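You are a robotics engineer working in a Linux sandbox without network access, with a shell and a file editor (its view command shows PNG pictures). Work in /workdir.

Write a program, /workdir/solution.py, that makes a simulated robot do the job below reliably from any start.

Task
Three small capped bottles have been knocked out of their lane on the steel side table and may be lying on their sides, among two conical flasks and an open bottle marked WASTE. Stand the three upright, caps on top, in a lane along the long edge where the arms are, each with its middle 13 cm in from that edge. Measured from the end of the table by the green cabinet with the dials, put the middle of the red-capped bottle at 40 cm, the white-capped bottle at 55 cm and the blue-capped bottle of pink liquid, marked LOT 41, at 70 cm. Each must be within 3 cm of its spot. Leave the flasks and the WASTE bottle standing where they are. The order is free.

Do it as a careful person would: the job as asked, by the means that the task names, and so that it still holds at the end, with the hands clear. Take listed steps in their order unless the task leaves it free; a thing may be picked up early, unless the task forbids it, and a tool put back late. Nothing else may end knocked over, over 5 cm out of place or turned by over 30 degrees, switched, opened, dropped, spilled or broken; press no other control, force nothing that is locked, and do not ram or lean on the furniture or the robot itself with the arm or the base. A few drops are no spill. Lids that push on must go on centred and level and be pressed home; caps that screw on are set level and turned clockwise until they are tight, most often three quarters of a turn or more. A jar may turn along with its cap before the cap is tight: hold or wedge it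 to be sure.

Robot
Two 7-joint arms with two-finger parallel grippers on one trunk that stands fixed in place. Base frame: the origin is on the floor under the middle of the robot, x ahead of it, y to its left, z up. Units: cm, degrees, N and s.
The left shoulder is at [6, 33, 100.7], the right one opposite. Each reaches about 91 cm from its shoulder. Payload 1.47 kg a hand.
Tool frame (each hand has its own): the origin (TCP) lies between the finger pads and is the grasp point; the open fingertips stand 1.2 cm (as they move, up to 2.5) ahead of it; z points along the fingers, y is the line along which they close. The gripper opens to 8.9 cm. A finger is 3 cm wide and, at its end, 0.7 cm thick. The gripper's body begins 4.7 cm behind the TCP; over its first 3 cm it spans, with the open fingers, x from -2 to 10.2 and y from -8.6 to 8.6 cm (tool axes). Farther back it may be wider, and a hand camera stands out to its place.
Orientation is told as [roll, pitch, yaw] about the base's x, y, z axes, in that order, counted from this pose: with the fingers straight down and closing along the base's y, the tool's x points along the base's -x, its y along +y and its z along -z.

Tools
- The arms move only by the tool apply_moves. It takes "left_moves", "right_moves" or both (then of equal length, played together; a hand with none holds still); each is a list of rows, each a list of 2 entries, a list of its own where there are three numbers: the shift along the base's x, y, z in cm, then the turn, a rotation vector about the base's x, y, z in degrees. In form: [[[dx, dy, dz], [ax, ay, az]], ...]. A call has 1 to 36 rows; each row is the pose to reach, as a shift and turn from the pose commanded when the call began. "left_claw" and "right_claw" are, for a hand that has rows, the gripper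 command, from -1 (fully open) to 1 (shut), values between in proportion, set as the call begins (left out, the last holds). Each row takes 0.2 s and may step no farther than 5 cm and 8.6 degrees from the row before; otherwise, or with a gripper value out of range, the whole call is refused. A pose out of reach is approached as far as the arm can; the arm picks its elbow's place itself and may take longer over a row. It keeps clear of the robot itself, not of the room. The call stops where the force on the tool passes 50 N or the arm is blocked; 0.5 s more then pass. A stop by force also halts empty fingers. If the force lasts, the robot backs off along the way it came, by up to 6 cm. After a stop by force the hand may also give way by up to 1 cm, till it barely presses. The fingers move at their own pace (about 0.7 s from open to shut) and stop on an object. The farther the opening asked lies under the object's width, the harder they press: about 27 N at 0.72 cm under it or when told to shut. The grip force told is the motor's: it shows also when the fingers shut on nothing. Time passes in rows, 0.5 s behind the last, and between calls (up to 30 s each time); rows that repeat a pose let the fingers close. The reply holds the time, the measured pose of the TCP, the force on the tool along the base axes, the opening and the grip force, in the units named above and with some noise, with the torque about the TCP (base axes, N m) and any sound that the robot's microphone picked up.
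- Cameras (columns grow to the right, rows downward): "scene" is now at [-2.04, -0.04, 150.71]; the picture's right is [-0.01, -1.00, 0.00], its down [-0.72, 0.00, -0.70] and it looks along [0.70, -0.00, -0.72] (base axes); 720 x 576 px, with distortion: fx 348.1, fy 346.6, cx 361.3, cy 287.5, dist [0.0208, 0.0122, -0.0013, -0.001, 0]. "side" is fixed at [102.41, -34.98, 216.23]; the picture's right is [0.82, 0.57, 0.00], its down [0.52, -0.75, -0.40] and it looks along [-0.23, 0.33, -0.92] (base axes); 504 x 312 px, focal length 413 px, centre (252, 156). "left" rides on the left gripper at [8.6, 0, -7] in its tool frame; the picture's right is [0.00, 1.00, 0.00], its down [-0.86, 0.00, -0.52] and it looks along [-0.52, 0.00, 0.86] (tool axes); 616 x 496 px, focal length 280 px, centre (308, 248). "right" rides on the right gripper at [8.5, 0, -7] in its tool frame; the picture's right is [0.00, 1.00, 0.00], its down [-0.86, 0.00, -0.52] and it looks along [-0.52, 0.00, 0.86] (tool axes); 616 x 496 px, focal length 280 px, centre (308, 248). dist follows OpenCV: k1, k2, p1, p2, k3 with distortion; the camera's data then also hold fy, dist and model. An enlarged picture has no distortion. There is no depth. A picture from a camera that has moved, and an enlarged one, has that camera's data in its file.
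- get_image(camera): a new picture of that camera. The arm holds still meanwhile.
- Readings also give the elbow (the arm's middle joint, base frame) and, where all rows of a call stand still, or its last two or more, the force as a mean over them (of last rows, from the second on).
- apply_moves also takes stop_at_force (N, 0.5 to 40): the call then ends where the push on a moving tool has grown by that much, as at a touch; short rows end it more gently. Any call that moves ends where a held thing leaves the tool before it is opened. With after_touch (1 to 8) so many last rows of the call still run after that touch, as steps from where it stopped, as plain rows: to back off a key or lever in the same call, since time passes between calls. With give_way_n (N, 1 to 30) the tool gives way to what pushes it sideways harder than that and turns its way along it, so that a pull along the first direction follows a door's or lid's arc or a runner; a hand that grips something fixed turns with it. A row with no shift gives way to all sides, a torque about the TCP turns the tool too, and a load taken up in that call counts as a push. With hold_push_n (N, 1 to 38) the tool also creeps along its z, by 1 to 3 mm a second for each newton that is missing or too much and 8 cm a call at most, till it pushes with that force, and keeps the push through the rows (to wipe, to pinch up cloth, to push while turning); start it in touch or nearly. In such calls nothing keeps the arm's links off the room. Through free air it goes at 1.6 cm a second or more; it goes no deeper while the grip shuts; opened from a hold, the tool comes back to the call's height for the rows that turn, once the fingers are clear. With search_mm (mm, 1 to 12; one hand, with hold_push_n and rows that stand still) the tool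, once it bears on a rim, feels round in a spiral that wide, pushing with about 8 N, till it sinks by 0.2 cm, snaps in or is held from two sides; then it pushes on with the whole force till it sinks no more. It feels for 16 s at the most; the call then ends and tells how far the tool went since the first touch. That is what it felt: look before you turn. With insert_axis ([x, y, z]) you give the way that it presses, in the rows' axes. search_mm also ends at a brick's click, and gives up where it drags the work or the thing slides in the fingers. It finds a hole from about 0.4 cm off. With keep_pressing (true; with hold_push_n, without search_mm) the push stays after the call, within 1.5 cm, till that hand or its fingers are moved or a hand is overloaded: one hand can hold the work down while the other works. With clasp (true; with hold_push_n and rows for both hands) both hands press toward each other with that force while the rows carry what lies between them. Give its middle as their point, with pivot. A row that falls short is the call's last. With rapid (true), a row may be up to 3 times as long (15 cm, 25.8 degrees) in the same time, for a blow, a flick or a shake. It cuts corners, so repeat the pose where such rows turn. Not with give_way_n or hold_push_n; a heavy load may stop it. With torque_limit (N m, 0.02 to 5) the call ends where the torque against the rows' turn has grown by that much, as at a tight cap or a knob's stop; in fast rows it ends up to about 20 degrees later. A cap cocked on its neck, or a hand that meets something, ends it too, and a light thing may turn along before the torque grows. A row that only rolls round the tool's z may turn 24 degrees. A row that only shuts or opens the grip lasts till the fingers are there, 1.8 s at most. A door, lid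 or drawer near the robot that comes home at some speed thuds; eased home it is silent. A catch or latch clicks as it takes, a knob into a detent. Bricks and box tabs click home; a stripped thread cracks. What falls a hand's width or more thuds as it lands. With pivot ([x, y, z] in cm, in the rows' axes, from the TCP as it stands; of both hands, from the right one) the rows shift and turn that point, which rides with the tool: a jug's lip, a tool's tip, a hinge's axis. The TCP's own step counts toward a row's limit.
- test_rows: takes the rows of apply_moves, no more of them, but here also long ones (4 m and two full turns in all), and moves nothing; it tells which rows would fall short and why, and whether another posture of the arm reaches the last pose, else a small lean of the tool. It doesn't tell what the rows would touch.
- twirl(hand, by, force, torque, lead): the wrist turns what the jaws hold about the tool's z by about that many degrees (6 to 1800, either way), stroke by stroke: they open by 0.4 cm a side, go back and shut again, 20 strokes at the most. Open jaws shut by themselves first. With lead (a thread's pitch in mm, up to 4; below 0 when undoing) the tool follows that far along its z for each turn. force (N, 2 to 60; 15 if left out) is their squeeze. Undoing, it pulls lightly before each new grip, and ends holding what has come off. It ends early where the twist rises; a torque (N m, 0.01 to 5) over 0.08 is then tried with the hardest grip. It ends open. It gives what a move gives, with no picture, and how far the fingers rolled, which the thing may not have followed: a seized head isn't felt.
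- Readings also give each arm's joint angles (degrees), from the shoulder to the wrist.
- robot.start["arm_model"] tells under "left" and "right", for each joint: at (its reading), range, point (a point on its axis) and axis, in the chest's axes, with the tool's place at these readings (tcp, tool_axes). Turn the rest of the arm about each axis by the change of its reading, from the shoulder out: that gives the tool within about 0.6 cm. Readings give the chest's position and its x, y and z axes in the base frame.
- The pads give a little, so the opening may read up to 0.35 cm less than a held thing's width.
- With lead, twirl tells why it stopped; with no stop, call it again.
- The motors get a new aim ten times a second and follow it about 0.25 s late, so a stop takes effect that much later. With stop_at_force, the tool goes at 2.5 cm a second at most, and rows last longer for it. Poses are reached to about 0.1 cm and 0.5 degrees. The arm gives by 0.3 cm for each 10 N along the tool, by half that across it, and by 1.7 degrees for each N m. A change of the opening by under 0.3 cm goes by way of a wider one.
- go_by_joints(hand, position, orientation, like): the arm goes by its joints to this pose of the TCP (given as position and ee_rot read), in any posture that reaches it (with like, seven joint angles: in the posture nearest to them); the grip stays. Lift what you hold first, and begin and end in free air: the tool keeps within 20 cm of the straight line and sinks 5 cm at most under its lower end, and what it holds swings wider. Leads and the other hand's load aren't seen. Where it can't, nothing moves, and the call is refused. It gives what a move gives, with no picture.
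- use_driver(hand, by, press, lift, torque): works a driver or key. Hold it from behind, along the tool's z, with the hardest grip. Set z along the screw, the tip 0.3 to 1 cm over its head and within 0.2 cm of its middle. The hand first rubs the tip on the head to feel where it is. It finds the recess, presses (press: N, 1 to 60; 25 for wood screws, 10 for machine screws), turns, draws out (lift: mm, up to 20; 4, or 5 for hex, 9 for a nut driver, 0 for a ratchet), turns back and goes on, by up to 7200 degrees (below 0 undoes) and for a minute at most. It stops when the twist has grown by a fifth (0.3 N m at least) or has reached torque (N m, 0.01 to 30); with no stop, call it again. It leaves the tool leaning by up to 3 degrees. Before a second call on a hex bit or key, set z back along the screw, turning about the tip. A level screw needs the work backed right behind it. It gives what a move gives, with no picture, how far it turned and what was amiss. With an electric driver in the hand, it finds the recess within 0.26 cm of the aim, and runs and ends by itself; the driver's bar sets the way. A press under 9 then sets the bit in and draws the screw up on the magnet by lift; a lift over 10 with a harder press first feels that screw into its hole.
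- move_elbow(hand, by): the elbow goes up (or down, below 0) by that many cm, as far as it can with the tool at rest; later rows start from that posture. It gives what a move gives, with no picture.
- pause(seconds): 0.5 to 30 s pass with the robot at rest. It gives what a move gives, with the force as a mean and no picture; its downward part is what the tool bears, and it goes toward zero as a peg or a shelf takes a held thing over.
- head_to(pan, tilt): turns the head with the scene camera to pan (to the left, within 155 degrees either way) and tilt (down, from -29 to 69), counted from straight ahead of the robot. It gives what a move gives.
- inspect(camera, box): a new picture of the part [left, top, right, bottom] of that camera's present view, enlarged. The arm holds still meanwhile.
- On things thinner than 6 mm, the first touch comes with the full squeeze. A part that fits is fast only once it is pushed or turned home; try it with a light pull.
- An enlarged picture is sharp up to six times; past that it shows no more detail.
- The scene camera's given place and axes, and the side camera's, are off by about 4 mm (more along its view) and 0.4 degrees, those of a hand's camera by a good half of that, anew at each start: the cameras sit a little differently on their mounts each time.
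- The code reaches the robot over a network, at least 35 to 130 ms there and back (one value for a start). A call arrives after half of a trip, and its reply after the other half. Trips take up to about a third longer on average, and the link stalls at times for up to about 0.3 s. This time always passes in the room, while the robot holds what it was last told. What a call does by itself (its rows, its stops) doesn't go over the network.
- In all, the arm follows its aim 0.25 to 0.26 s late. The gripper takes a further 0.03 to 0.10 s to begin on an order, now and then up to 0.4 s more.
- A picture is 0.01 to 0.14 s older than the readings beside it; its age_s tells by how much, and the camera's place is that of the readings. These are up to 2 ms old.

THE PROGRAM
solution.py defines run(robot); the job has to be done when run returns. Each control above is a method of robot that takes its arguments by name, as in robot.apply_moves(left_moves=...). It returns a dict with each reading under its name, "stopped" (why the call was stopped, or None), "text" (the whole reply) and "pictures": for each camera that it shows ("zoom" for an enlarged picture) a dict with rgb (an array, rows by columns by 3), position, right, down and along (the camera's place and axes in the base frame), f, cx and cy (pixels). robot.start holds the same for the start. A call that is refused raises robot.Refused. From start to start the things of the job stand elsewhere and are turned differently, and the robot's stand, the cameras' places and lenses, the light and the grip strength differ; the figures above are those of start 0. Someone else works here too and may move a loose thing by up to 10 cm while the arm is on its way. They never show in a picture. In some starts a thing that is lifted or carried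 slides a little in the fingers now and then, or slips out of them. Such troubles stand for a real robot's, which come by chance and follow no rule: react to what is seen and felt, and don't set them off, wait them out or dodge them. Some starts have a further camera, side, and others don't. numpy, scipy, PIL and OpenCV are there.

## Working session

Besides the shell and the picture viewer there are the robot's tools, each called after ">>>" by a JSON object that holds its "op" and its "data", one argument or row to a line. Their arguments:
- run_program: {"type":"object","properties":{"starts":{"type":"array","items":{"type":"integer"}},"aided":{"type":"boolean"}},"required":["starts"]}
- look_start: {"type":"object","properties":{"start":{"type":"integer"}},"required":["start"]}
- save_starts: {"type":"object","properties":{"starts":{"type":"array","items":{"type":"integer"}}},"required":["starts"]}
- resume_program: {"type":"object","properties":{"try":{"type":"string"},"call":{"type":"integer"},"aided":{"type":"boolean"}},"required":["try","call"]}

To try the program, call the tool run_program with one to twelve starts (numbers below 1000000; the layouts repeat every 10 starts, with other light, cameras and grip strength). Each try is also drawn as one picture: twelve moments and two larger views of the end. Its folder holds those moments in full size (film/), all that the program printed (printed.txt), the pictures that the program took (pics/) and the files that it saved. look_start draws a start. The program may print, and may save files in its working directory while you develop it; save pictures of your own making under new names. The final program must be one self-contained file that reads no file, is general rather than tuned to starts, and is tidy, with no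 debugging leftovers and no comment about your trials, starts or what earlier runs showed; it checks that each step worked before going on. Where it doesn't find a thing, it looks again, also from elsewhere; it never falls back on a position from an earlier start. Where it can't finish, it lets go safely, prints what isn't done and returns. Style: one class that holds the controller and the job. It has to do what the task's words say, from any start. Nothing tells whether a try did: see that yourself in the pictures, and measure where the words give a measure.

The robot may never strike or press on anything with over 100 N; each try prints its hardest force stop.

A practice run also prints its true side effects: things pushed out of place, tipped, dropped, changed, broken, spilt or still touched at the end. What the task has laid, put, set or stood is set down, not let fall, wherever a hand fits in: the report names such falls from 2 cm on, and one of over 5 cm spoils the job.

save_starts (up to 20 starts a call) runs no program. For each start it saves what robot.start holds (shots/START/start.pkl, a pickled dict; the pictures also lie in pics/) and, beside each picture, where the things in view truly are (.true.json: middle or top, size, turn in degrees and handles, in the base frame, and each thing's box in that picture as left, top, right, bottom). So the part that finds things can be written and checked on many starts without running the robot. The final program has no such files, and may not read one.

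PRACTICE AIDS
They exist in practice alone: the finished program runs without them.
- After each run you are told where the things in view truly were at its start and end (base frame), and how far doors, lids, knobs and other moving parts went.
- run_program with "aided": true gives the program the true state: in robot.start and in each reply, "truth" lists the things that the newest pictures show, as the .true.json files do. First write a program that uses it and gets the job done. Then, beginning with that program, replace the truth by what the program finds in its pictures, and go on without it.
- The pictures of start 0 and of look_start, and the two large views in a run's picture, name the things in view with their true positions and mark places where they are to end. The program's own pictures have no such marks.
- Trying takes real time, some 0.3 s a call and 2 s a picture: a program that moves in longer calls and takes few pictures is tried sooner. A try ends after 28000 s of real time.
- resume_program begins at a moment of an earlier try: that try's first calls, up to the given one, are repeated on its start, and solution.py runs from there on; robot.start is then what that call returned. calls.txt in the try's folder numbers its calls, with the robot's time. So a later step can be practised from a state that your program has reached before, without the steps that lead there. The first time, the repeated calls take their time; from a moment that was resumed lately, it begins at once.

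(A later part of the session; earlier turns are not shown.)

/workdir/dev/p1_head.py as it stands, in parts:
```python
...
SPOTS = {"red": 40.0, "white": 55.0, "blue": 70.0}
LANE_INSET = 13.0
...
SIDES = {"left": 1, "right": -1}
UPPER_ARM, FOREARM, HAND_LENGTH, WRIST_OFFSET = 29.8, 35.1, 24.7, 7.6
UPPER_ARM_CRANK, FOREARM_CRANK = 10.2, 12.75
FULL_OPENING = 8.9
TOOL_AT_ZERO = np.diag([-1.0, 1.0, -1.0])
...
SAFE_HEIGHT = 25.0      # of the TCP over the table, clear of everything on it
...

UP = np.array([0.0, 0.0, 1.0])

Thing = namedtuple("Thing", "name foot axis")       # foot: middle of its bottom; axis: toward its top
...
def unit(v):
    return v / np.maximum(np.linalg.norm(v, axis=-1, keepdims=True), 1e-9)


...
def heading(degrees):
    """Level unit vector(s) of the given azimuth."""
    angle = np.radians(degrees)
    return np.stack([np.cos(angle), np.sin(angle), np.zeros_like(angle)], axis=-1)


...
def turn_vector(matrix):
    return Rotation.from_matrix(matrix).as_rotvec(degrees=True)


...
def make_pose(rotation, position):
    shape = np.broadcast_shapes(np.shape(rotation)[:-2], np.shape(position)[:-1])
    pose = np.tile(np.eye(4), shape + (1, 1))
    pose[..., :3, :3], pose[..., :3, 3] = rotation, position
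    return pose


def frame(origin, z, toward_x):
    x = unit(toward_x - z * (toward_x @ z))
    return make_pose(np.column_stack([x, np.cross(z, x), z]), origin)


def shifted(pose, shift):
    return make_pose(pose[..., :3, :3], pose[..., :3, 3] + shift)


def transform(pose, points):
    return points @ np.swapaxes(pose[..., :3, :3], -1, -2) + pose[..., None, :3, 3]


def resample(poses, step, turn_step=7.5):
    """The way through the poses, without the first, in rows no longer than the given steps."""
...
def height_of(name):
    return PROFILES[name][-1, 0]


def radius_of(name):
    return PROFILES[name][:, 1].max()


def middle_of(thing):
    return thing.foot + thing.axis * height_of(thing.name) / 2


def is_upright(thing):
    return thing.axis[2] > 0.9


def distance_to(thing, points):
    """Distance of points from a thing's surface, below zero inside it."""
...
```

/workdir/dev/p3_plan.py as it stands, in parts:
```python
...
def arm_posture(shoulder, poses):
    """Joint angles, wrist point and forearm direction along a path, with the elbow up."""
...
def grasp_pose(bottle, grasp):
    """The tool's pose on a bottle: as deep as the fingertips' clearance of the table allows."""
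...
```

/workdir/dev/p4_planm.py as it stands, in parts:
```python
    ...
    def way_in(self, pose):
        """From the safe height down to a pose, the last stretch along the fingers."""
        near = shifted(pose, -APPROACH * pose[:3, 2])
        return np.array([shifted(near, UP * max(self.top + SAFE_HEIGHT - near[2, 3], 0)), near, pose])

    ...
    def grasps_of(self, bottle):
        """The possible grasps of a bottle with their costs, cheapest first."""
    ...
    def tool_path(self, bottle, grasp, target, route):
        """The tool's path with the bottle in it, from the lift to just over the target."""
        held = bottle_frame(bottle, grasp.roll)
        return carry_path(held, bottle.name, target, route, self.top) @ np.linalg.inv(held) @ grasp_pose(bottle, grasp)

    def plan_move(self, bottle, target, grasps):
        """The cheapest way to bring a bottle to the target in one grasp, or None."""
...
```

```bash
cd /workdir; cat > dev/p2_vision.py <<'EOF'
EOF
cat > dev/p4_ctrl.py <<'EOF'
class BottleLane:
    """Controls the robot and does the job."""

    def __init__(self, robot):
        self.robot = robot
        self.state = robot.start
        chest = make_pose(np.transpose(self.state["chest axes"]), self.state["chest position"])
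        self.shoulders = {hand: transform(chest, np.array(arm["point"]))[0]
                          for hand, arm in self.state["arm_model"].items()}
        self.table = None       # frame at the near corner by the cabinet: x inward, y along the edge
        self.things = []
        self.failures = []      # (bottle, hand, lean, camera) of grasps that went wrong
        self.least_room = 0.4

    @property
    def top(self):
        return self.table[2, 3]

    def things_but(self, name):
        return [thing for thing in self.things if thing.name != name]

    def bottle(self, name):
        return next((thing for thing in self.things if thing.name == name), None)

    def on_table(self, inset, from_end):
        return self.table[:3] @ (inset, from_end, 0, 1)

    def spot(self, name):
        return self.on_table(LANE_INSET, SPOTS[name])

    # ------------------------------------------------------------ moving

    def pose(self, hand):
        rotation = Rotation.from_euler("xyz", self.state[f"{hand}_ee_rot"], degrees=True).as_matrix()
        return make_pose(rotation @ TOOL_AT_ZERO, self.state[f"{hand}_position"])

    def rows(self, hand, path):
        now = self.pose(hand)
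        return np.stack([path[:, :3, 3] - now[:3, 3], turn_vector(path[:, :3, :3] @ now[:3, :3].T)], axis=1)

    def is_at(self, hand, pose):
        shift, angle = np.linalg.norm(self.rows(hand, pose[None])[0], axis=1)
        return shift < 0.7 and angle < 4

    def move(self, hand, poses, step=3.5, **options):
        """Go through the poses, keeping the elbow up; True if the last one was reached."""
        path = resample([self.pose(hand), *poses], step)
        for part in np.array_split(path, (len(path) - 1) // 12 + 1):
            rows = self.rows(hand, resample([self.pose(hand), *part], 4.8, 8.4))
            self.state = self.robot.apply_moves(**{f"{hand}_moves": rows.tolist()}, **options)
            if self.state["stopped"] or not self.is_at(hand, part[-1]):
                return False
            self.keep_elbow_up(hand)
        return True

    def keep_elbow_up(self, hand):
        joints = arm_posture(self.shoulders[hand], self.pose(hand)[None])[0][0]
        highest = self.shoulders[hand][2] + UPPER_ARM * np.cos(np.radians(joints[1] + UPPER_ARM_CRANK))
        sag = highest - self.state[f"{hand}_elbow"][2]
        if sag > 3:
            self.state = self.robot.move_elbow(hand=hand, by=float(sag))

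    def can_follow(self, hand, path):
        path = path[np.unique(np.linspace(0, len(path) - 1, 36).round().astype(int))]
        return "fall short" not in self.robot.test_rows(**{f"{hand}_moves": self.rows(hand, path).tolist()})["text"]

    def travel(self, hand, pose):
        """Go through free air to a pose, ending with the elbow up."""
        angles = Rotation.from_matrix(pose[:3, :3] @ TOOL_AT_ZERO.T).as_euler("xyz", degrees=True)
        joints = arm_posture(self.shoulders[hand], pose[None])[0][0]
        try:
            self.state = self.robot.go_by_joints(hand=hand, position=pose[:3, 3].tolist(),
                                                 orientation=angles.tolist(), like=joints.tolist())
        except self.robot.Refused:
            return self.move(hand, [pose])
        return self.is_at(hand, pose)

    def set_opening(self, hand, opening):
        claw = float(np.clip(1 - 2 * opening / FULL_OPENING, -1, 1))
        still = [[[0, 0, 0], [0, 0, 0]]] * 2
        self.state = self.robot.apply_moves(**{f"{hand}_moves": still, f"{hand}_claw": claw})

    def holds(self, hand, name):
        return abs(self.state[f"{hand}_width"] + 0.15 - 2 * radius_of(name)) < 0.55

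    def park(self, hand, outlook=0):
        """Bring a hand beside the lane, from where its camera overlooks the table."""
        ahead, aside, above, azimuth, dip = OUTLOOKS[outlook]
        side = SIDES[hand]
        across = side * aside if side > 0 else max(-aside, self.table[1, 3] + 20)
        fingers = heading(-side * azimuth) * np.cos(np.radians(dip)) - UP * np.sin(np.radians(dip))
        return self.travel(hand, frame((ahead, across, self.top + above), fingers, UP))

    def withdraw(self, hand):
        """Back out along the fingers and rise clear of the things on the table."""
        high, near, _ = self.way_in(self.pose(hand))
        if self.pose(hand)[2, 3] < self.top + SAFE_HEIGHT - 1:
            self.move(hand, [near], step=2.0)
            self.move(hand, [high])
EOF
cat > dev/p5_job.py <<'EOF'
    # ------------------------------------------------------------ the job

    def pick_up(self, bottle, plan):
        """Grip the bottle as planned. Returns the bottle as last seen, or None if it isn't in the hand."""
        hand = plan.grasp.hand
        high, near, _ = self.way_in(grasp_pose(bottle, plan.grasp))
        if not (self.travel(hand, high) and self.move(hand, [near])):
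            return None
        bottle = self.look_closely(hand, bottle)
        if bottle is None:
            return None
        way = resample(self.way_in(grasp_pose(bottle, plan.grasp))[[1, 1, 2]], 2.0)
        if not self.can_follow(hand, np.concatenate([way, self.tool_path(bottle, *plan[1:])])):
            return None
        if plan.grasp.opening < FULL_OPENING:
            self.set_opening(hand, plan.grasp.opening)
        if not self.move(hand, way, stop_at_force=8):
            return None
        self.set_opening(hand, 0)
        return bottle if self.holds(hand, bottle.name) else None

    def carry_out(self, bottle, plan):
        hand = plan.grasp.hand
        seen = self.pick_up(bottle, plan)
        ok = False
        if seen is not None:
            if self.move(hand, self.tool_path(seen, *plan[1:])):
                self.in_hand(hand, seen)
                self.move(hand, [shifted(self.pose(hand), -2.5 * UP)], step=0.3, stop_at_force=4)
                ok = True
        if not ok:
            self.failures.append((bottle.name, *plan.grasp[:3]))
        self.set_opening(hand, plan.grasp.opening)
        self.withdraw(hand)
        if plan.grasp.opening < FULL_OPENING:
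            self.set_opening(hand, FULL_OPENING)
        self.park(hand)
EOF
cat >> dev/p1_head.py <<'EOF'
EOF
python3 - <<'EOF'
s=open('/workdir/dev/p1_head.py').read()
s=s.replace('''
UP = np.array''','''
# Where the hands wait and look from: ahead, aside, over the table, turned inward by, dipped by.
OUTLOOKS = [(46, 31, 31, 38, 20), (48, 20, 27, 5, 15), (58, 28, 38, 55, 35)]

UP = np.array''')
open('/workdir/dev/p1_head.py','w').write(s)
EOF
cat > dev/devtail.py <<'EOF'


# ================================================================ development only
import pickle, time
NAMES = {'standard bottle': 'red', 'pure water bottle': 'white', 'sample bottle': 'blue'}

class Spy:
    """Logs calls, saves pictures and keeps the latest truth."""
    def __init__(s, robot):
        s.r = robot; s.start = robot.start; s.Refused = robot.Refused; s.n = 0; s.tag = ''; s.true = {}; s.last = robot.start
        s.log = open('log.txt', 'w', buffering=1); s.note(robot.start); s.group = []
        pickle.dump(robot.start, open('start.pkl', 'wb'))
    def say(s, *a): print(*a, file=s.log)
    def note(s, r):
        T = r.get('truth') or []
        caps = [np.array(t['centre']) for t in T if t['name'] == 'bottle cap']
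        for t in T:
            if t['name'] == 'side table top': s.corner = np.array(t['top']) - [38, 56, 0]
            if t['name'] in NAMES:
                n = NAMES[t['name']]; c = np.array(t['centre']); L = t['size'][2]
                near = [k for k in caps if abs(np.linalg.norm(k - c) - (L / 2 - .62)) < .2]
                if near: ax = unit(near[0] - c)
                elif t['tilt'] < 3: ax = UP
                elif n in s.true: ax = s.true[n].axis
                else: ax = np.array([-1., 0, 0])
                if n not in s.true:
                    s.true[n + '_o'] = Thing('waste' if n == 'white' else 'flask', np.array([c[0] + (15.6 if n == 'white' else 9.8), c[1] + .6, 85]), UP)
                s.true[n] = Thing(n, c - ax * L / 2, ax)
        for t in T:
            if t['name'] in ('waste bottle', 'conical flask'):
                c = np.array(t['centre']); nm = 'waste' if 'waste' in t['name'] else 'flask'
                ks = [k for k in s.true if s.true[k].name == nm]
                if ks:
                    k = min(ks, key=lambda k: np.linalg.norm(s.true[k].foot - c)); s.true[k] = Thing(nm, np.array([c[0], c[1], 85]), UP)
    def flush(s, tag, **extra):
        pickle.dump(dict(tag=tag, pics=s.group, true=[tuple(t) for t in s.true.values()], corner=getattr(s, 'corner', None), state={k: v for k, v in s.last.items() if k not in ('pictures', 'truth', 'arm_model')}, **extra), open(f'g{s.n:03d}_{tag}.pkl', 'wb'))
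        s.say(f'   saved g{s.n:03d}_{tag}', 'TRUE', [(n, middle_of(s.true[n]).round(1).tolist(), s.true[n].axis.round(2).tolist()) for n in SPOTS if n in s.true])
        s.n += 1; s.group = []
    def __getattr__(s, name):
        def call(**kw):
            try: r = getattr(s.r, name)(**kw)
            except s.Refused as e:
                s.say('REFUSED', name, e); raise
            if r.get('pictures'):
                s.note(r); p = dict(list(r['pictures'].values())[0]); p['cam'] = kw.get('camera'); p['box'] = kw.get('box'); s.group.append(p)
            elif name == 'test_rows': s.say('  test_rows', r['text'])
            else:
                s.last = r
                h = kw.get('hand') or ('left' if 'left_moves' in kw else 'right')
                extra = [l for l in r['text'].split('\n') if not l.startswith(('left_', 'right_', 'time', 'chest', 'head')) and 'joints allow' not in l]
                extra = ['TOUCH' if 'as much as was asked' in l else l for l in extra]
                s.say(f"  {r['time']:.1f} {name[:5]} {h[0]}", np.round(r[h + '_position'], 1).tolist(), 'w', r[h + '_width'], 'Fz', r[h + '_force'][2], 'J', np.round(r[h + '_joint angles']).astype(int).tolist(), 'E', np.round(r[h + '_elbow']).astype(int).tolist(), *(['!!'] + extra if extra else []))
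            return r
        return call

class Aided(BottleLane):
    def zoom(self, cam, pts):
        p = self.scene; P = np.array(pts) - p['position']; z = P @ p['along']
        u = p['cx'] + p['f'] * (P @ p['right']) / z; v = p['cy'] + p['f'] * (P @ p['down']) / z
        self.robot.inspect(camera=cam, box=[max(int(u.min()), 0), max(int(v.min()), 0), min(int(u.max()), 720), min(int(v.max()), 576)])
    def survey(self):
        for a, b in ((0, 110), (0, 62), (48, 110)):
            self.zoom('scene', [self.on_table(i, e) + UP * h for i, h in ((0, 0), (10, 12), (50, 16)) for e in (a, b)])
        for h in SIDES: self.robot.get_image(camera=h)
        self.robot.flush('survey')
        self.things = list(self.robot.true.values())
    def look_closely(self, hand, bottle):
        self.robot.get_image(camera=hand); self.robot.flush('near', name=bottle.name)
        t = self.robot.true[bottle.name]
        if np.linalg.norm(t.foot - bottle.foot) > .3: self.robot.say('MOVED', t, bottle)
        return t if np.linalg.norm(t.foot - bottle.foot) < 1.5 else None
    def in_hand(self, hand, bottle):
        self.robot.get_image(camera=hand); self.robot.get_image(camera='left' if hand == 'right' else 'right'); self.robot.flush('held', name=bottle.name, hand=hand)
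    def begin(self):
        self.table = make_pose(np.eye(3), self.robot.corner)
        for h in SIDES: self.park(h)
        self.robot.head_to(pan=0, tilt=42)
        self.scene = self.robot.get_image(camera='scene')['pictures']['scene']; self.robot.flush('table')
        self.survey()
    def bring(self, name, target):
        b = self.bottle(name); plan = self.plan_move(b, target, self.grasps_of(b))
        if plan is None or plan.cost > 20: return False
        self.robot.say('PLAN', name, round(plan.cost, 1), tuple(plan.grasp), plan.route, target)
        self.carry_out(b, plan); self.survey(); return True
    def scramble(self, count, rng):
        for k in range(count):
            for _ in range(25):
                name = rng.choice(['red', 'white', 'white', 'blue']); c = self.on_table(rng.uniform(9, 30), rng.uniform(18, 92))
                if rng.random() < .25 or is_upright(self.bottle(name)): t = Thing(name, c, UP)
                else:
                    ax = heading(rng.uniform(0, 360)); t = Thing(name, c + UP * radius_of(name) - ax * height_of(name) / 2, ax)
                if min(distance_to(o, middle_of(t)) for o in self.things_but(name)) > 6 and self.bring(name, t): break

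def seed_of(robot): return int(abs(sum(robot.start['left_position']) * 100 + robot.start['right_position'][0] * 7700))
EOF
cat > dev/run_collect.py <<'EOF'

def run(robot):
    j = Aided(Spy(robot)); j.begin()
    j.scramble(6, np.random.default_rng(seed_of(robot)))
EOF
cat > dev/build.sh <<'EOF'
#!/bin/bash
# usage: build.sh [dev-run-file]
cd /workdir/dev
python3 - "$@" <<'PY'
import sys,os
top=[open(f).read().strip('\n') for f in ('p1_head.py','p2_vision.py','p3_plan.py')]
cls=[open(f).read().strip('\n') for f in ('p4_ctrl.py','p4_look.py','p4_planm.py','p5_job.py') if os.path.exists(f)]
s='\n\n\n'.join([t for t in top if t]+['\n\n'.join(cls)])+'\n'
open('core.py','w').write(s)
if len(sys.argv)>1: s+=open('devtail.py').read()+open(sys.argv[1]).read()
else: s+='\n\ndef run(robot):\n    BottleLane(robot).run()\n'
open('../solution.py','w').write(s)
PY
python3 -m py_compile ../solution.py; wc -l core.py
EOF
chmod +x dev/build.sh; dev/build.sh run_collect.py; df -h /workdir | tail -1
```

```text
507 core.py
/dev/vda        252G  2.0G   80G   3% /
```

>>> {"op": "run_program", "data": {
  "starts": [14,11,13,16,17,19],
  "aided": true
}}

```text
start 14: the program ran to its end; ended at 168 s after 126 calls; force stops 0; side effects: none; picture: runs/008_start14/film.png
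truly, at the start (base frame, cm): pure water bottle middle [70.3, -13.8, 88.1], turned 91.0 degrees; side table top top [85.0, 0.0, 85.0], turned 180.0 degrees; sample bottle middle [73.8, 2.1, 87.7], turned 88.0 degrees; standard bottle middle [70.5, -31.8, 87.8], turned 90.0 degrees
truly, at the end (base frame, cm): pure water bottle middle [71.5, 15.1, 88.1], turned 85.0 degrees; side table top top [85.0, 0.0, 85.0], turned 180.0 degrees; sample bottle middle [56.3, 17.0, 90.6], turned 14.0 degrees; standard bottle middle [70.5, -31.8, 87.8], turned 90.0 degrees; bottle cap middle [56.3, 17.0, 95.7], turned 14.0 degrees; bottle cap middle [65.5, -31.8, 87.8], turned 90.0 degrees; conical flask middle [80.3, -31.2, 92.2], turned 180.0 degrees

start 11: the program ran to its end; ended at 166 s after 127 calls; force stops 0; side effects: none; picture: runs/008_start11/film.png
truly, at the start (base frame, cm): pure water bottle middle [70.3, 11.6, 88.1], turned 91.0 degrees; side table top top [85.0, 5.0, 85.0], turned -180.0 degrees; sample bottle middle [73.8, 28.6, 87.8], turned 90.0 degrees; standard bottle middle [70.5, -4.8, 87.8], turned 90.0 degrees
truly, at the end (base frame, cm): pure water bottle middle [70.1, 19.2, 88.0], turned 95.0 degrees; side table top top [85.0, 5.0, 85.0], turned -180.0 degrees; sample bottle middle [63.4, 27.8, 87.8], turned 76.0 degrees; standard bottle middle [71.5, 9.7, 90.6], turned -128.0 degrees; bottle cap middle [58.5, 29.1, 87.8], turned 76.0 degrees; bottle cap middle [64.4, 18.5, 88.0], turned 95.0 degrees; bottle cap middle [71.5, 9.7, 95.7], turned -128.0 degrees

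start 13: the program ran to its end; ended at 169 s after 128 calls; force stops 0; side effects: none; picture: runs/008_start13/film.png
truly, at the start (base frame, cm): pure water bottle middle [66.9, -1.2, 88.1], turned 91.0 degrees; side table top top [85.0, 0.0, 85.0], turned 180.0 degrees; sample bottle middle [70.3, 16.6, 87.8], turned 90.0 degrees; standard bottle middle [67.1, -17.6, 87.8], turned 90.0 degrees
truly, at the end (base frame, cm): pure water bottle middle [57.4, -29.9, 88.0], turned 24.0 degrees; side table top top [85.0, 0.0, 85.0], turned 180.0 degrees; sample bottle middle [70.3, 16.6, 87.8], turned 90.0 degrees; standard bottle middle [72.5, 33.0, 90.6], turned -89.0 degrees; bottle cap middle [54.9, -24.7, 87.9], turned 24.0 degrees; bottle cap middle [72.5, 33.0, 95.7], turned -89.0 degrees; bottle cap middle [65.3, 16.6, 87.8], turned 90.0 degrees; conical flask middle [76.9, -17.0, 92.2], turned 180.0 degrees

start 16: the program ran to its end; ended at 175 s after 129 calls; force stops 0; side effects: none; picture: runs/008_start16/film.png
truly, at the start (base frame, cm): pure water bottle middle [70.3, -12.2, 88.1], turned 91.0 degrees; side table top top [85.0, -5.0, 85.0], turned 180.0 degrees; sample bottle middle [73.7, 4.5, 87.8], turned 90.0 degrees; standard bottle middle [70.5, -29.1, 87.8], turned 91.0 degrees
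truly, at the end (base frame, cm): pure water bottle middle [57.2, -28.9, 91.4], turned 91.0 degrees; side table top top [85.0, -5.0, 85.0], turned 180.0 degrees; sample bottle middle [73.7, 4.5, 87.8], turned 90.0 degrees; standard bottle middle [56.3, -4.8, 87.7], turned -178.0 degrees; bottle cap middle [57.2, -28.9, 97.2], turned 91.0 degrees; bottle cap middle [56.7, -9.8, 87.7], turned -178.0 degrees; conical flask middle [80.3, -29.1, 92.2], turned 180.0 degrees; bottle cap middle [68.7, 4.5, 87.8], turned 90.0 degrees

start 17: the program ran to its end; ended at 177 s after 125 calls; force stops 0; side effects: none; picture: runs/008_start17/film.png
truly, at the start (base frame, cm): pure water bottle middle [75.3, -8.8, 88.1], turned 91.0 degrees; side table top top [90.0, 5.0, 85.0], turned 180.0 degrees; sample bottle middle [78.8, 7.5, 87.8], turned 90.0 degrees; standard bottle middle [75.5, -26.7, 87.8], turned 90.0 degrees
truly, at the end (base frame, cm): pure water bottle middle [64.5, 13.3, 91.4], turned 38.0 degrees; side table top top [90.0, 5.0, 85.0], turned 180.0 degrees; sample bottle middle [60.3, -13.8, 87.8], turned 27.0 degrees; standard bottle middle [75.5, -26.7, 87.8], turned 90.0 degrees; bottle cap middle [64.5, 13.3, 97.2], turned 38.0 degrees; bottle cap middle [62.6, -18.3, 87.8], turned 27.0 degrees; bottle cap middle [70.5, -26.7, 87.8], turned 90.0 degrees

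start 19: the program ran to its end; ended at 163 s after 129 calls; force stops 0; side effects: none; picture: runs/008_start19/film.png
truly, at the start (base frame, cm): pure water bottle middle [75.3, -5.2, 88.1], turned 91.0 degrees; side table top top [90.0, 0.0, 85.0], turned -180.0 degrees; sample bottle middle [78.8, 8.3, 87.8], turned 90.0 degrees; standard bottle middle [75.5, -21.2, 87.8], turned 90.0 degrees
truly, at the end (base frame, cm): pure water bottle middle [61.0, -9.3, 91.4], turned 56.0 degrees; side table top top [90.0, 0.0, 85.0], turned -180.0 degrees; sample bottle middle [79.7, -2.0, 90.6], turned -165.0 degrees; standard bottle middle [75.5, -21.2, 87.8], turned 90.0 degrees; bottle cap middle [61.0, -9.3, 97.2], turned 56.0 degrees; bottle cap middle [70.5, -21.3, 87.8], turned 90.0 degrees
```

```bash
cd /workdir; grep -E "MOVED|REFUSED|short|move_ |!! [^T]" runs/008*/log.txt | cut -c1-330; echo; cat > dev/cmp.py <<'EOF'
import sys,re,numpy as np
for f in sys.argv[1:]:
    txt=open(f).read()
    for blk in txt.split('PLAN ')[1:]:
        head=blk.split('\n')[0]; name=head.split()[0]
        foot=np.array(eval(re.search(r'foot=array\((\[.*?\])',head).group(1))); ax=np.array(eval(re.search(r'axis=array\((\[.*?\])',head).group(1)))
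        mid=foot+ax*(6.575 if name=='white' else 5.8)
        m=re.search(r'survey TRUE (.*)',blk)
        if not m: continue
        t=[x for x in eval(m.group(1)) if x[0]==name][0]
        J=np.array([eval(x) for x in re.findall(r'J (\[.*?\])',blk)])
        print(f.split('/')[1],head.split(', array')[0].replace('np.float64','').replace('np.int64',''),'err',(t[1]-mid).round(1),'axis',ax.round(1),np.round(np.degrees(np.arccos(min(1,ax@t[2]/np.linalg.norm(t[2]))))),'J3',abs(J[:,2]).max(),'J6',J[:,5].min(),'J7',abs(J[:,6]).max())
EOF
python3 dev/cmp.py runs/008*/log.txt
```

```text
runs/008_start14/log.txt:  test_rows left hand would fall short: row 26, 27, 28, 29, 30, 31, 32, 33, 34, 35, 36 (row 26: joint 7 at its end (1 is at the shoulder); short by 0.4 cm and 95.0 degrees; another posture of the arm reaches the last pose)
runs/008_start14/log.txt:  126.5 move_ l [61.5, -0.1, 92.3] w 5.47 Fz -2.3 J [67, 35, -28, 95, -50, 54, 111] E [16, 15, 122]
runs/008_start17/log.txt:  test_rows left hand would fall short: row 25, 26, 27, 28, 29, 30, 31, 32, 33, 34 (row 25: joint 7 at its end (1 is at the shoulder); short by 0.0 cm and 114.0 degrees; another posture of the arm reaches the last pose)
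runs/008_start17/log.txt:  35.9 move_ r [74.4, 6.6, 89.4] w 5.44 Fz -2.7 J [9, 52, 27, 74, 18, 22, -56] E [31, -27, 115]

008_start11 white 3.5 ('left', 25, 1, -5, 8.9) ((8.647696818835806) err [-0.1  0.4 -0.1] axis [-1.  -0.2  0. ] 3.0 J3 6 J6 33 J7 149
008_start11 red 1.5 ('left', 25, 1, 5, 8.9) ((40.49968774122817) err [0.5 0.3 0. ] axis [-0.8 -0.6  0. ] 0.0 J3 15 J6 37 J7 141
008_start11 blue 17.0 ('left', 25, -1, 10, (6.8)) ((-14.031475208973461) err [-0.2 -0.5  0. ] axis [-1.   0.2  0. ] 1.0 J3 11 J6 24 J7 92
008_start11 red 1.1 ('left', 25, 1, 5, 8.9) ((-12.28969167223454) err [ 0.2 -0.4  0. ] axis [-0.9 -0.5  0. ] 0.0 J3 8 J6 42 J7 102
008_start11 red 1.1 ('left', 25, 1, 0, 8.9) ((45.0) err [ 0.  -0.1 -0.1] axis [0. 0. 1.] 0.0 J3 28 J6 49 J7 116
008_start11 red 1.1 ('right', 25, 1, (240), 8.9) ((0.0) err [-0.3 -0.4 -0.1] axis [0. 0. 1.] 0.0 J3 8 J6 24 J7 138
008_start13 red 19.0 ('right', 25, 1, 5, 8.9) ((8.150624723144977) err [0.1 0.1 0. ] axis [-1.  -0.1  0. ] 0.0 J3 13 J6 26 J7 154
008_start13 red 5.2 ('left', 25, 1, -5, 8.9) ((10.762348546933454) err [ 0.3 -0.4  0. ] axis [-0.9 -0.3  0. ] 0.0 J3 11 J6 27 J7 142
008_start13 white 10.9 ('left', 25, -1, 0, 8.9) ((-38.88212036753089) err [-0.1 -0.2  0. ] axis [-0.8  0.6  0. ] 1.0 J3 25 J6 32 J7 92
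008_start13 white 6.5 ('left', 25, -1, -5, 8.9) ((-32.78349879599011) err [ 0.1 -0.  -0.1] axis [-0.3  0.9  0. ] 1.0 J3 18 J6 28 J7 93
008_start13 red 2.1 ('left', 25, 1, 0, 8.9) ((90.0) err [ 0.1 -0.1 -0.1] axis [0. 0. 1.] 0.0 J3 14 J6 23 J7 145
008_start13 white 4.4 ('left', 35, 1, 0, 8.9) ((4.964712700252221) err [ 0.2 -0.2 -0.1] axis [-0.4  0.9  0. ] 1.0 J3 11 J6 31 J7 154
008_start14 white 5.1 ('right', 25, -1, 5, 8.9) ((119.34173839827461) err [0.9 0.3 0. ] axis [ 0.5 -0.9  0. ] 0.0 J3 48 J6 28 J7 110
008_start14 blue 4.3 ('left', 25, 1, 5, 8.9) ((29.983584548722593) err [ 0.  -0.3 -0.1] axis [-0.9 -0.5  0. ] 0.0 J3 13 J6 34 J7 150
008_start14 white 13.3 ('left', -25, -1, 0, 8.9) ((-258.1009637385043) err [ -1.2 -52.5   0. ] axis [0.8 0.7 0. ] 102.0 J3 2 J6 46 J7 154
008_start14 white 15.6 ('left', -25, 1, 5, 8.9) ((65.48216851078463) err [-0.1 -1.7  0. ] axis [1.  0.1 0. ] 0.0 J3 33 J6 16 J7 92
008_start14 blue 5.5 ('left', 35, 1, 5, 8.9) ((180.0) err [ 0.   0.  -0.1] axis [0. 0. 1.] 0.0 J3 58 J6 32 J7 125
008_start14 white 19.1 ('left', -25, 1, -10, 8.9) ((-10.192448359132356) err [-0.  -0.3  0. ] axis [ 1.  -0.1  0. ] 2.0 J3 1 J6 13 J7 93
008_start16 white 2.9 ('right', 25, 1, 0, 8.9) ((-75.0) err [-0.1  0.2  0. ] axis [0. 0. 1.] 0.0 J3 16 J6 28 J7 155
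008_start16 red 8.3 ('right', 25, -1, 10, 8.9) ((-14.668202134603632) err [ 0.7 -0.5 -0.1] axis [-1.   0.3  0. ] 3.0 J3 7 J6 26 J7 92
008_start16 white 1.8 ('right', 25, 1, (150), 8.9) ((0.0) err [ 0.3 -0.1  0. ] axis [0. 0. 1.] 0.0 J3 15 J6 41 J7 128
008_start16 red 11.0 ('right', 25, -1, 0, 8.9) ((108.50691149095603) err [ 0.1 -0.1 -0.1] axis [ 0.1 -1.   0. ] 1.0 J3 31 J6 19 J7 93
008_start16 white 1.4 ('right', 25, 1, (225), 8.9) ((0.0) err [ 0.4 -0.   0. ] axis [0. 0. 1.] 0.0 J3 9 J6 38 J7 138
008_start16 red 1.0 ('right', 25, 1, 0, 8.9) ((-4.132406556313697) err [-0.   0.1 -0.1] axis [ 0.1 -1.   0. ] 1.0 J3 3 J6 48 J7 98
008_start17 blue 13.3 ('left', 25, 1, 0, 8.9) ((323.8549136926528) err [17.  -4.2  0. ] axis [-0.8  0.6  0. ] 35.0 J3 3 J6 48 J7 155
008_start17 blue 10.3 ('right', 45, -1, 0, 8.9) ((61.35291046556326) err [ 0.5 -0.2  0. ] axis [-0.5 -0.9  0. ] 0.0 J3 53 J6 21 J7 93
008_start17 white 2.9 ('right', 25, 1, 0, 8.9) ((-135.0) err [-0. -0.  0.] axis [0. 0. 1.] 0.0 J3 13 J6 23 J7 154
008_start17 white 1.9 ('left', 25, 1, (195), 8.9) ((0.0) err [-0. -0.  0.] axis [0. 0. 1.] 0.0 J3 14 J6 37 J7 138
008_start17 blue 12.5 ('right', 35, 1, 0, (6.8)) ((-10.973780803545594) err [ 0.  -0.2  0. ] axis [-0.7 -0.8  0. ] 0.0 J3 6 J6 26 J7 135
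008_start17 blue 6.0 ('right', 15, 1, 5, 8.9) ((68.56662811201883) err [-1.  -0.3  0. ] axis [ 0.5 -0.9  0. ] 0.0 J3 19 J6 38 J7 140
008_start19 white 3.0 ('right', 25, -1, 0, 8.9) ((35.71040060253407) err [ 0.5 -0.5  0. ] axis [-0.8 -0.6  0. ] 0.0 J3 23 J6 24 J7 93
008_start19 blue 5.7 ('left', 25, -1, 5, 8.9) ((0.49644507970793345) err [-0.1  0.  -0.1] axis [-1. -0.  0.] 1.0 J3 4 J6 21 J7 92
008_start19 white 12.6 ('right', 25, -1, 5, 8.9) ((-45.02724347840331) err [0.1 0.8 0. ] axis [-1.   0.1  0. ] 0.0 J3 22 J6 18 J7 93
008_start19 blue 10.0 ('left', 25, 1, -10, 8.9) ((120.0) err [-0.   0.  -0.1] axis [0. 0. 1.] 0.0 J3 19 J6 26 J7 162
008_start19 blue 0.5 ('left', 25, 1, (120), 8.9) ((0.0) err [ 0.1  0.  -0.1] axis [0. 0. 1.] 0.0 J3 6 J6 28 J7 125
008_start19 white 4.3 ('right', 25, 1, 5, 8.9) ((-75.0) err [-0.   0.2  0. ] axis [0. 0. 1.] 0.0 J3 14 J6 23 J7 152
```

```bash
cd /workdir && ls && ls dev && wc -l dev/*.py && cat dev/build.sh && cat dev/p1_head.py
```

```text
__pycache__
dev
pics
runs
shots
solution.py
start0
base.py
build.sh
cmp.py
core.py
devtail.py
mont.py
p1_head.py
p2_vision.py
p3_plan.py
p4_ctrl.py
p4_planm.py
p5_job.py
run_collect.py
t_plan.py
t_table.py
util.py
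v1.py
   45 dev/base.py
   12 dev/cmp.py
  507 dev/core.py
   94 dev/devtail.py
    8 dev/mont.py
  160 dev/p1_head.py
    0 dev/p2_vision.py
   97 dev/p3_plan.py
   99 dev/p4_ctrl.py
  108 dev/p4_planm.py
   37 dev/p5_job.py
    4 dev/run_collect.py
   23 dev/t_plan.py
   14 dev/t_table.py
   29 dev/util.py
   52 dev/v1.py
 1289 total
#!/bin/bash
# usage: build.sh [dev-run-file]
cd /workdir/dev
python3 - "$@" <<'PY'
import sys,os
top=[open(f).read().strip('\n') for f in ('p1_head.py','p2_vision.py','p3_plan.py')]
cls=[open(f).read().strip('\n') for f in ('p4_ctrl.py','p4_look.py','p4_planm.py','p5_job.py') if os.path.exists(f)]
s='\n\n\n'.join([t for t in top if t]+['\n\n'.join(cls)])+'\n'
open('core.py','w').write(s)
if len(sys.argv)>1: s+=open('devtail.py').read()+open(sys.argv[1]).read()
else: s+='\n\ndef run(robot):\n    BottleLane(robot).run()\n'
open('../solution.py','w').write(s)
PY
python3 -m py_compile ../solution.py; wc -l core.py
"""Stand three capped bottles upright in a lane on the steel side table.

The table and the things on it are found by matching their outlines in the head and hand cameras.
Each bottle is gripped at a lean, turned upright just above the table and set down by touch.
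Units are cm, degrees and N. Poses are 4 x 4 matrices in the base frame, paths are arrays of them.
"""

import itertools
from collections import namedtuple

import cv2
import numpy as np
from scipy.spatial.transform import Rotation

# The job: distance of each spot from the cabinet end, and of the lane from the near edge.
SPOTS = {"red": 40.0, "white": 55.0, "blue": 70.0}
LANE_INSET = 13.0
SPOT_TOLERANCE = 2.2

# Sizes of the table top, and profiles (height, radius) of the things on it.
TABLE_LENGTH, TABLE_WIDTH, TABLE_THICKNESS = 110.0, 73.0, 4.0
SMALL_BOTTLE = [(0, 2.6), (0.4, 2.8), (7.9, 2.8), (9.3, 1.7), (9.7, 1.95), (11.6, 1.95)]
PROFILES = {
    "red": np.array(SMALL_BOTTLE),
    "blue": np.array(SMALL_BOTTLE),
    "white": np.array([(0, 2.9), (0.4, 3.1), (9.2, 3.1), (10.8, 1.7), (11.25, 1.95), (13.15, 1.95)]),
    "waste": np.array([(0, 3.4), (0.4, 3.6), (12.3, 3.6), (14.2, 1.8), (16.3, 1.6)]),
    "flask": np.array([(0, 3.4), (0.8, 4.2), (11.0, 1.6), (14.5, 1.7)]),
}

# The arms.
SIDES = {"left": 1, "right": -1}
UPPER_ARM, FOREARM, HAND_LENGTH, WRIST_OFFSET = 29.8, 35.1, 24.7, 7.6
UPPER_ARM_CRANK, FOREARM_CRANK = 10.2, 12.75
FULL_OPENING = 8.9
TOOL_AT_ZERO = np.diag([-1.0, 1.0, -1.0])
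# Balls (x, y, z, radius in tool axes) that cover a hand, its fingers aside.
HAND_BALLS = np.array(
    [(0, y, -6.0, 1.5) for y in (-7.2, 7.2)]
    + [(0, y, -7.0, 2.8) for y in (-3, 0, 3)]
    + [(0, y, -11.0, 3.5) for y in (-2, 2)]
    + [(0, 0, -15, 4.5), (0, 0, -20, 4.8), (0, 0, -27, 6.0)]
    + [(8.8, 0, -7.8, 2.1), (5.5, 0, -10.3, 1.3), (-4.0, 0, -10, 2.5)]
)

# Grips: lean of the hand toward the cap, side of the hand camera (1: by the cap), cost.
GRIPS = [(25, 1, 0), (15, 1, 1), (35, 1, 1), (45, 1, 2), (45, -1, 3),
         (0, 1, 2), (0, -1, 2), (25, -1, 2), (-25, 1, 2), (-25, -1, 2)]
CARRY_HEIGHT = 1.2      # of the bottle's lowest point over the table
APPROACH = 10.0         # straight way in and out along the fingers
SAFE_HEIGHT = 25.0      # of the TCP over the table, clear of everything on it
WANTED_ROOM = 3.0       # clearance beyond which a way is no better

# Where the hands wait and look from: ahead, aside, over the table, turned inward by, dipped by.
OUTLOOKS = [(46, 31, 31, 38, 20), (48, 20, 27, 5, 15), (58, 28, 38, 55, 35)]

UP = np.array([0.0, 0.0, 1.0])

Thing = namedtuple("Thing", "name foot axis")       # foot: middle of its bottom; axis: toward its top
View = namedtuple("View", "eye lens sharp soft colours")
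Grasp = namedtuple("Grasp", "hand lean camera roll opening")
Plan = namedtuple("Plan", "cost grasp target route")


# ---------------------------------------------------------------- geometry

def unit(v):
    return v / np.maximum(np.linalg.norm(v, axis=-1, keepdims=True), 1e-9)


def dot(a, b):
    return np.sum(a * b, axis=-1)


def heading(degrees):
    """Level unit vector(s) of the given azimuth."""
    angle = np.radians(degrees)
    return np.stack([np.cos(angle), np.sin(angle), np.zeros_like(angle)], axis=-1)


def angle_about(axis, a, b):
    """Signed angle from a to b round the axis."""
    return np.degrees(np.arctan2(dot(np.cross(a, b), axis), dot(a, b) - dot(a, axis) * dot(b, axis)))


def turn(vector):
    return Rotation.from_rotvec(vector, degrees=True).as_matrix()


def turn_vector(matrix):
    return Rotation.from_matrix(matrix).as_rotvec(degrees=True)


def swing(a, b):
    """Rotation vector of the shortest turn from direction a to direction b."""
    return unit(np.cross(a, b)) * np.degrees(np.arccos(np.clip(a @ b, -1, 1)))


def make_pose(rotation, position):
    shape = np.broadcast_shapes(np.shape(rotation)[:-2], np.shape(position)[:-1])
    pose = np.tile(np.eye(4), shape + (1, 1))
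    pose[..., :3, :3], pose[..., :3, 3] = rotation, position
    return pose


def frame(origin, z, toward_x):
    x = unit(toward_x - z * (toward_x @ z))
    return make_pose(np.column_stack([x, np.cross(z, x), z]), origin)


def shifted(pose, shift):
    return make_pose(pose[..., :3, :3], pose[..., :3, 3] + shift)


def transform(pose, points):
    return points @ np.swapaxes(pose[..., :3, :3], -1, -2) + pose[..., None, :3, 3]


def resample(poses, step, turn_step=7.5):
    """The way through the poses, without the first, in rows no longer than the given steps."""
    rows = []
    for a, b in zip(poses[:-1], poses[1:]):
        shift, vector = b[:3, 3] - a[:3, 3], turn_vector(b[:3, :3] @ a[:3, :3].T)
        count = int(max(np.linalg.norm(shift) / step, np.linalg.norm(vector) / turn_step)) + 1
        share = np.arange(1, count + 1)[:, None] / count
        rows.append(make_pose(turn(share * vector) @ a[:3, :3], a[:3, 3] + share * shift))
    return np.concatenate(rows)


def grid(*axes):
    return np.stack(np.meshgrid(*axes, indexing="ij"), axis=-1).reshape(-1, len(axes)).astype(float)


def height_of(name):
    return PROFILES[name][-1, 0]


def radius_of(name):
    return PROFILES[name][:, 1].max()


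def middle_of(thing):
    return thing.foot + thing.axis * height_of(thing.name) / 2


def is_upright(thing):
    return thing.axis[2] > 0.9


def distance_to(thing, points):
    """Distance of points from a thing's surface, below zero inside it."""
    profile = PROFILES[thing.name]
    offset = points - thing.foot
    along = offset @ thing.axis
    across = np.sqrt(np.maximum(dot(offset, offset) - along ** 2, 0))
    levels = np.linspace(0, profile[-1, 0], 18)
    beyond = across[..., None] - np.interp(levels, *profile.T)
    outside = np.hypot(np.maximum(beyond, 0), along[..., None] - levels).min(axis=-1)
    inside = np.maximum(across - np.interp(along, *profile.T), np.maximum(-along, along - levels[-1]))
    return np.where(inside < 0, inside, outside)
```

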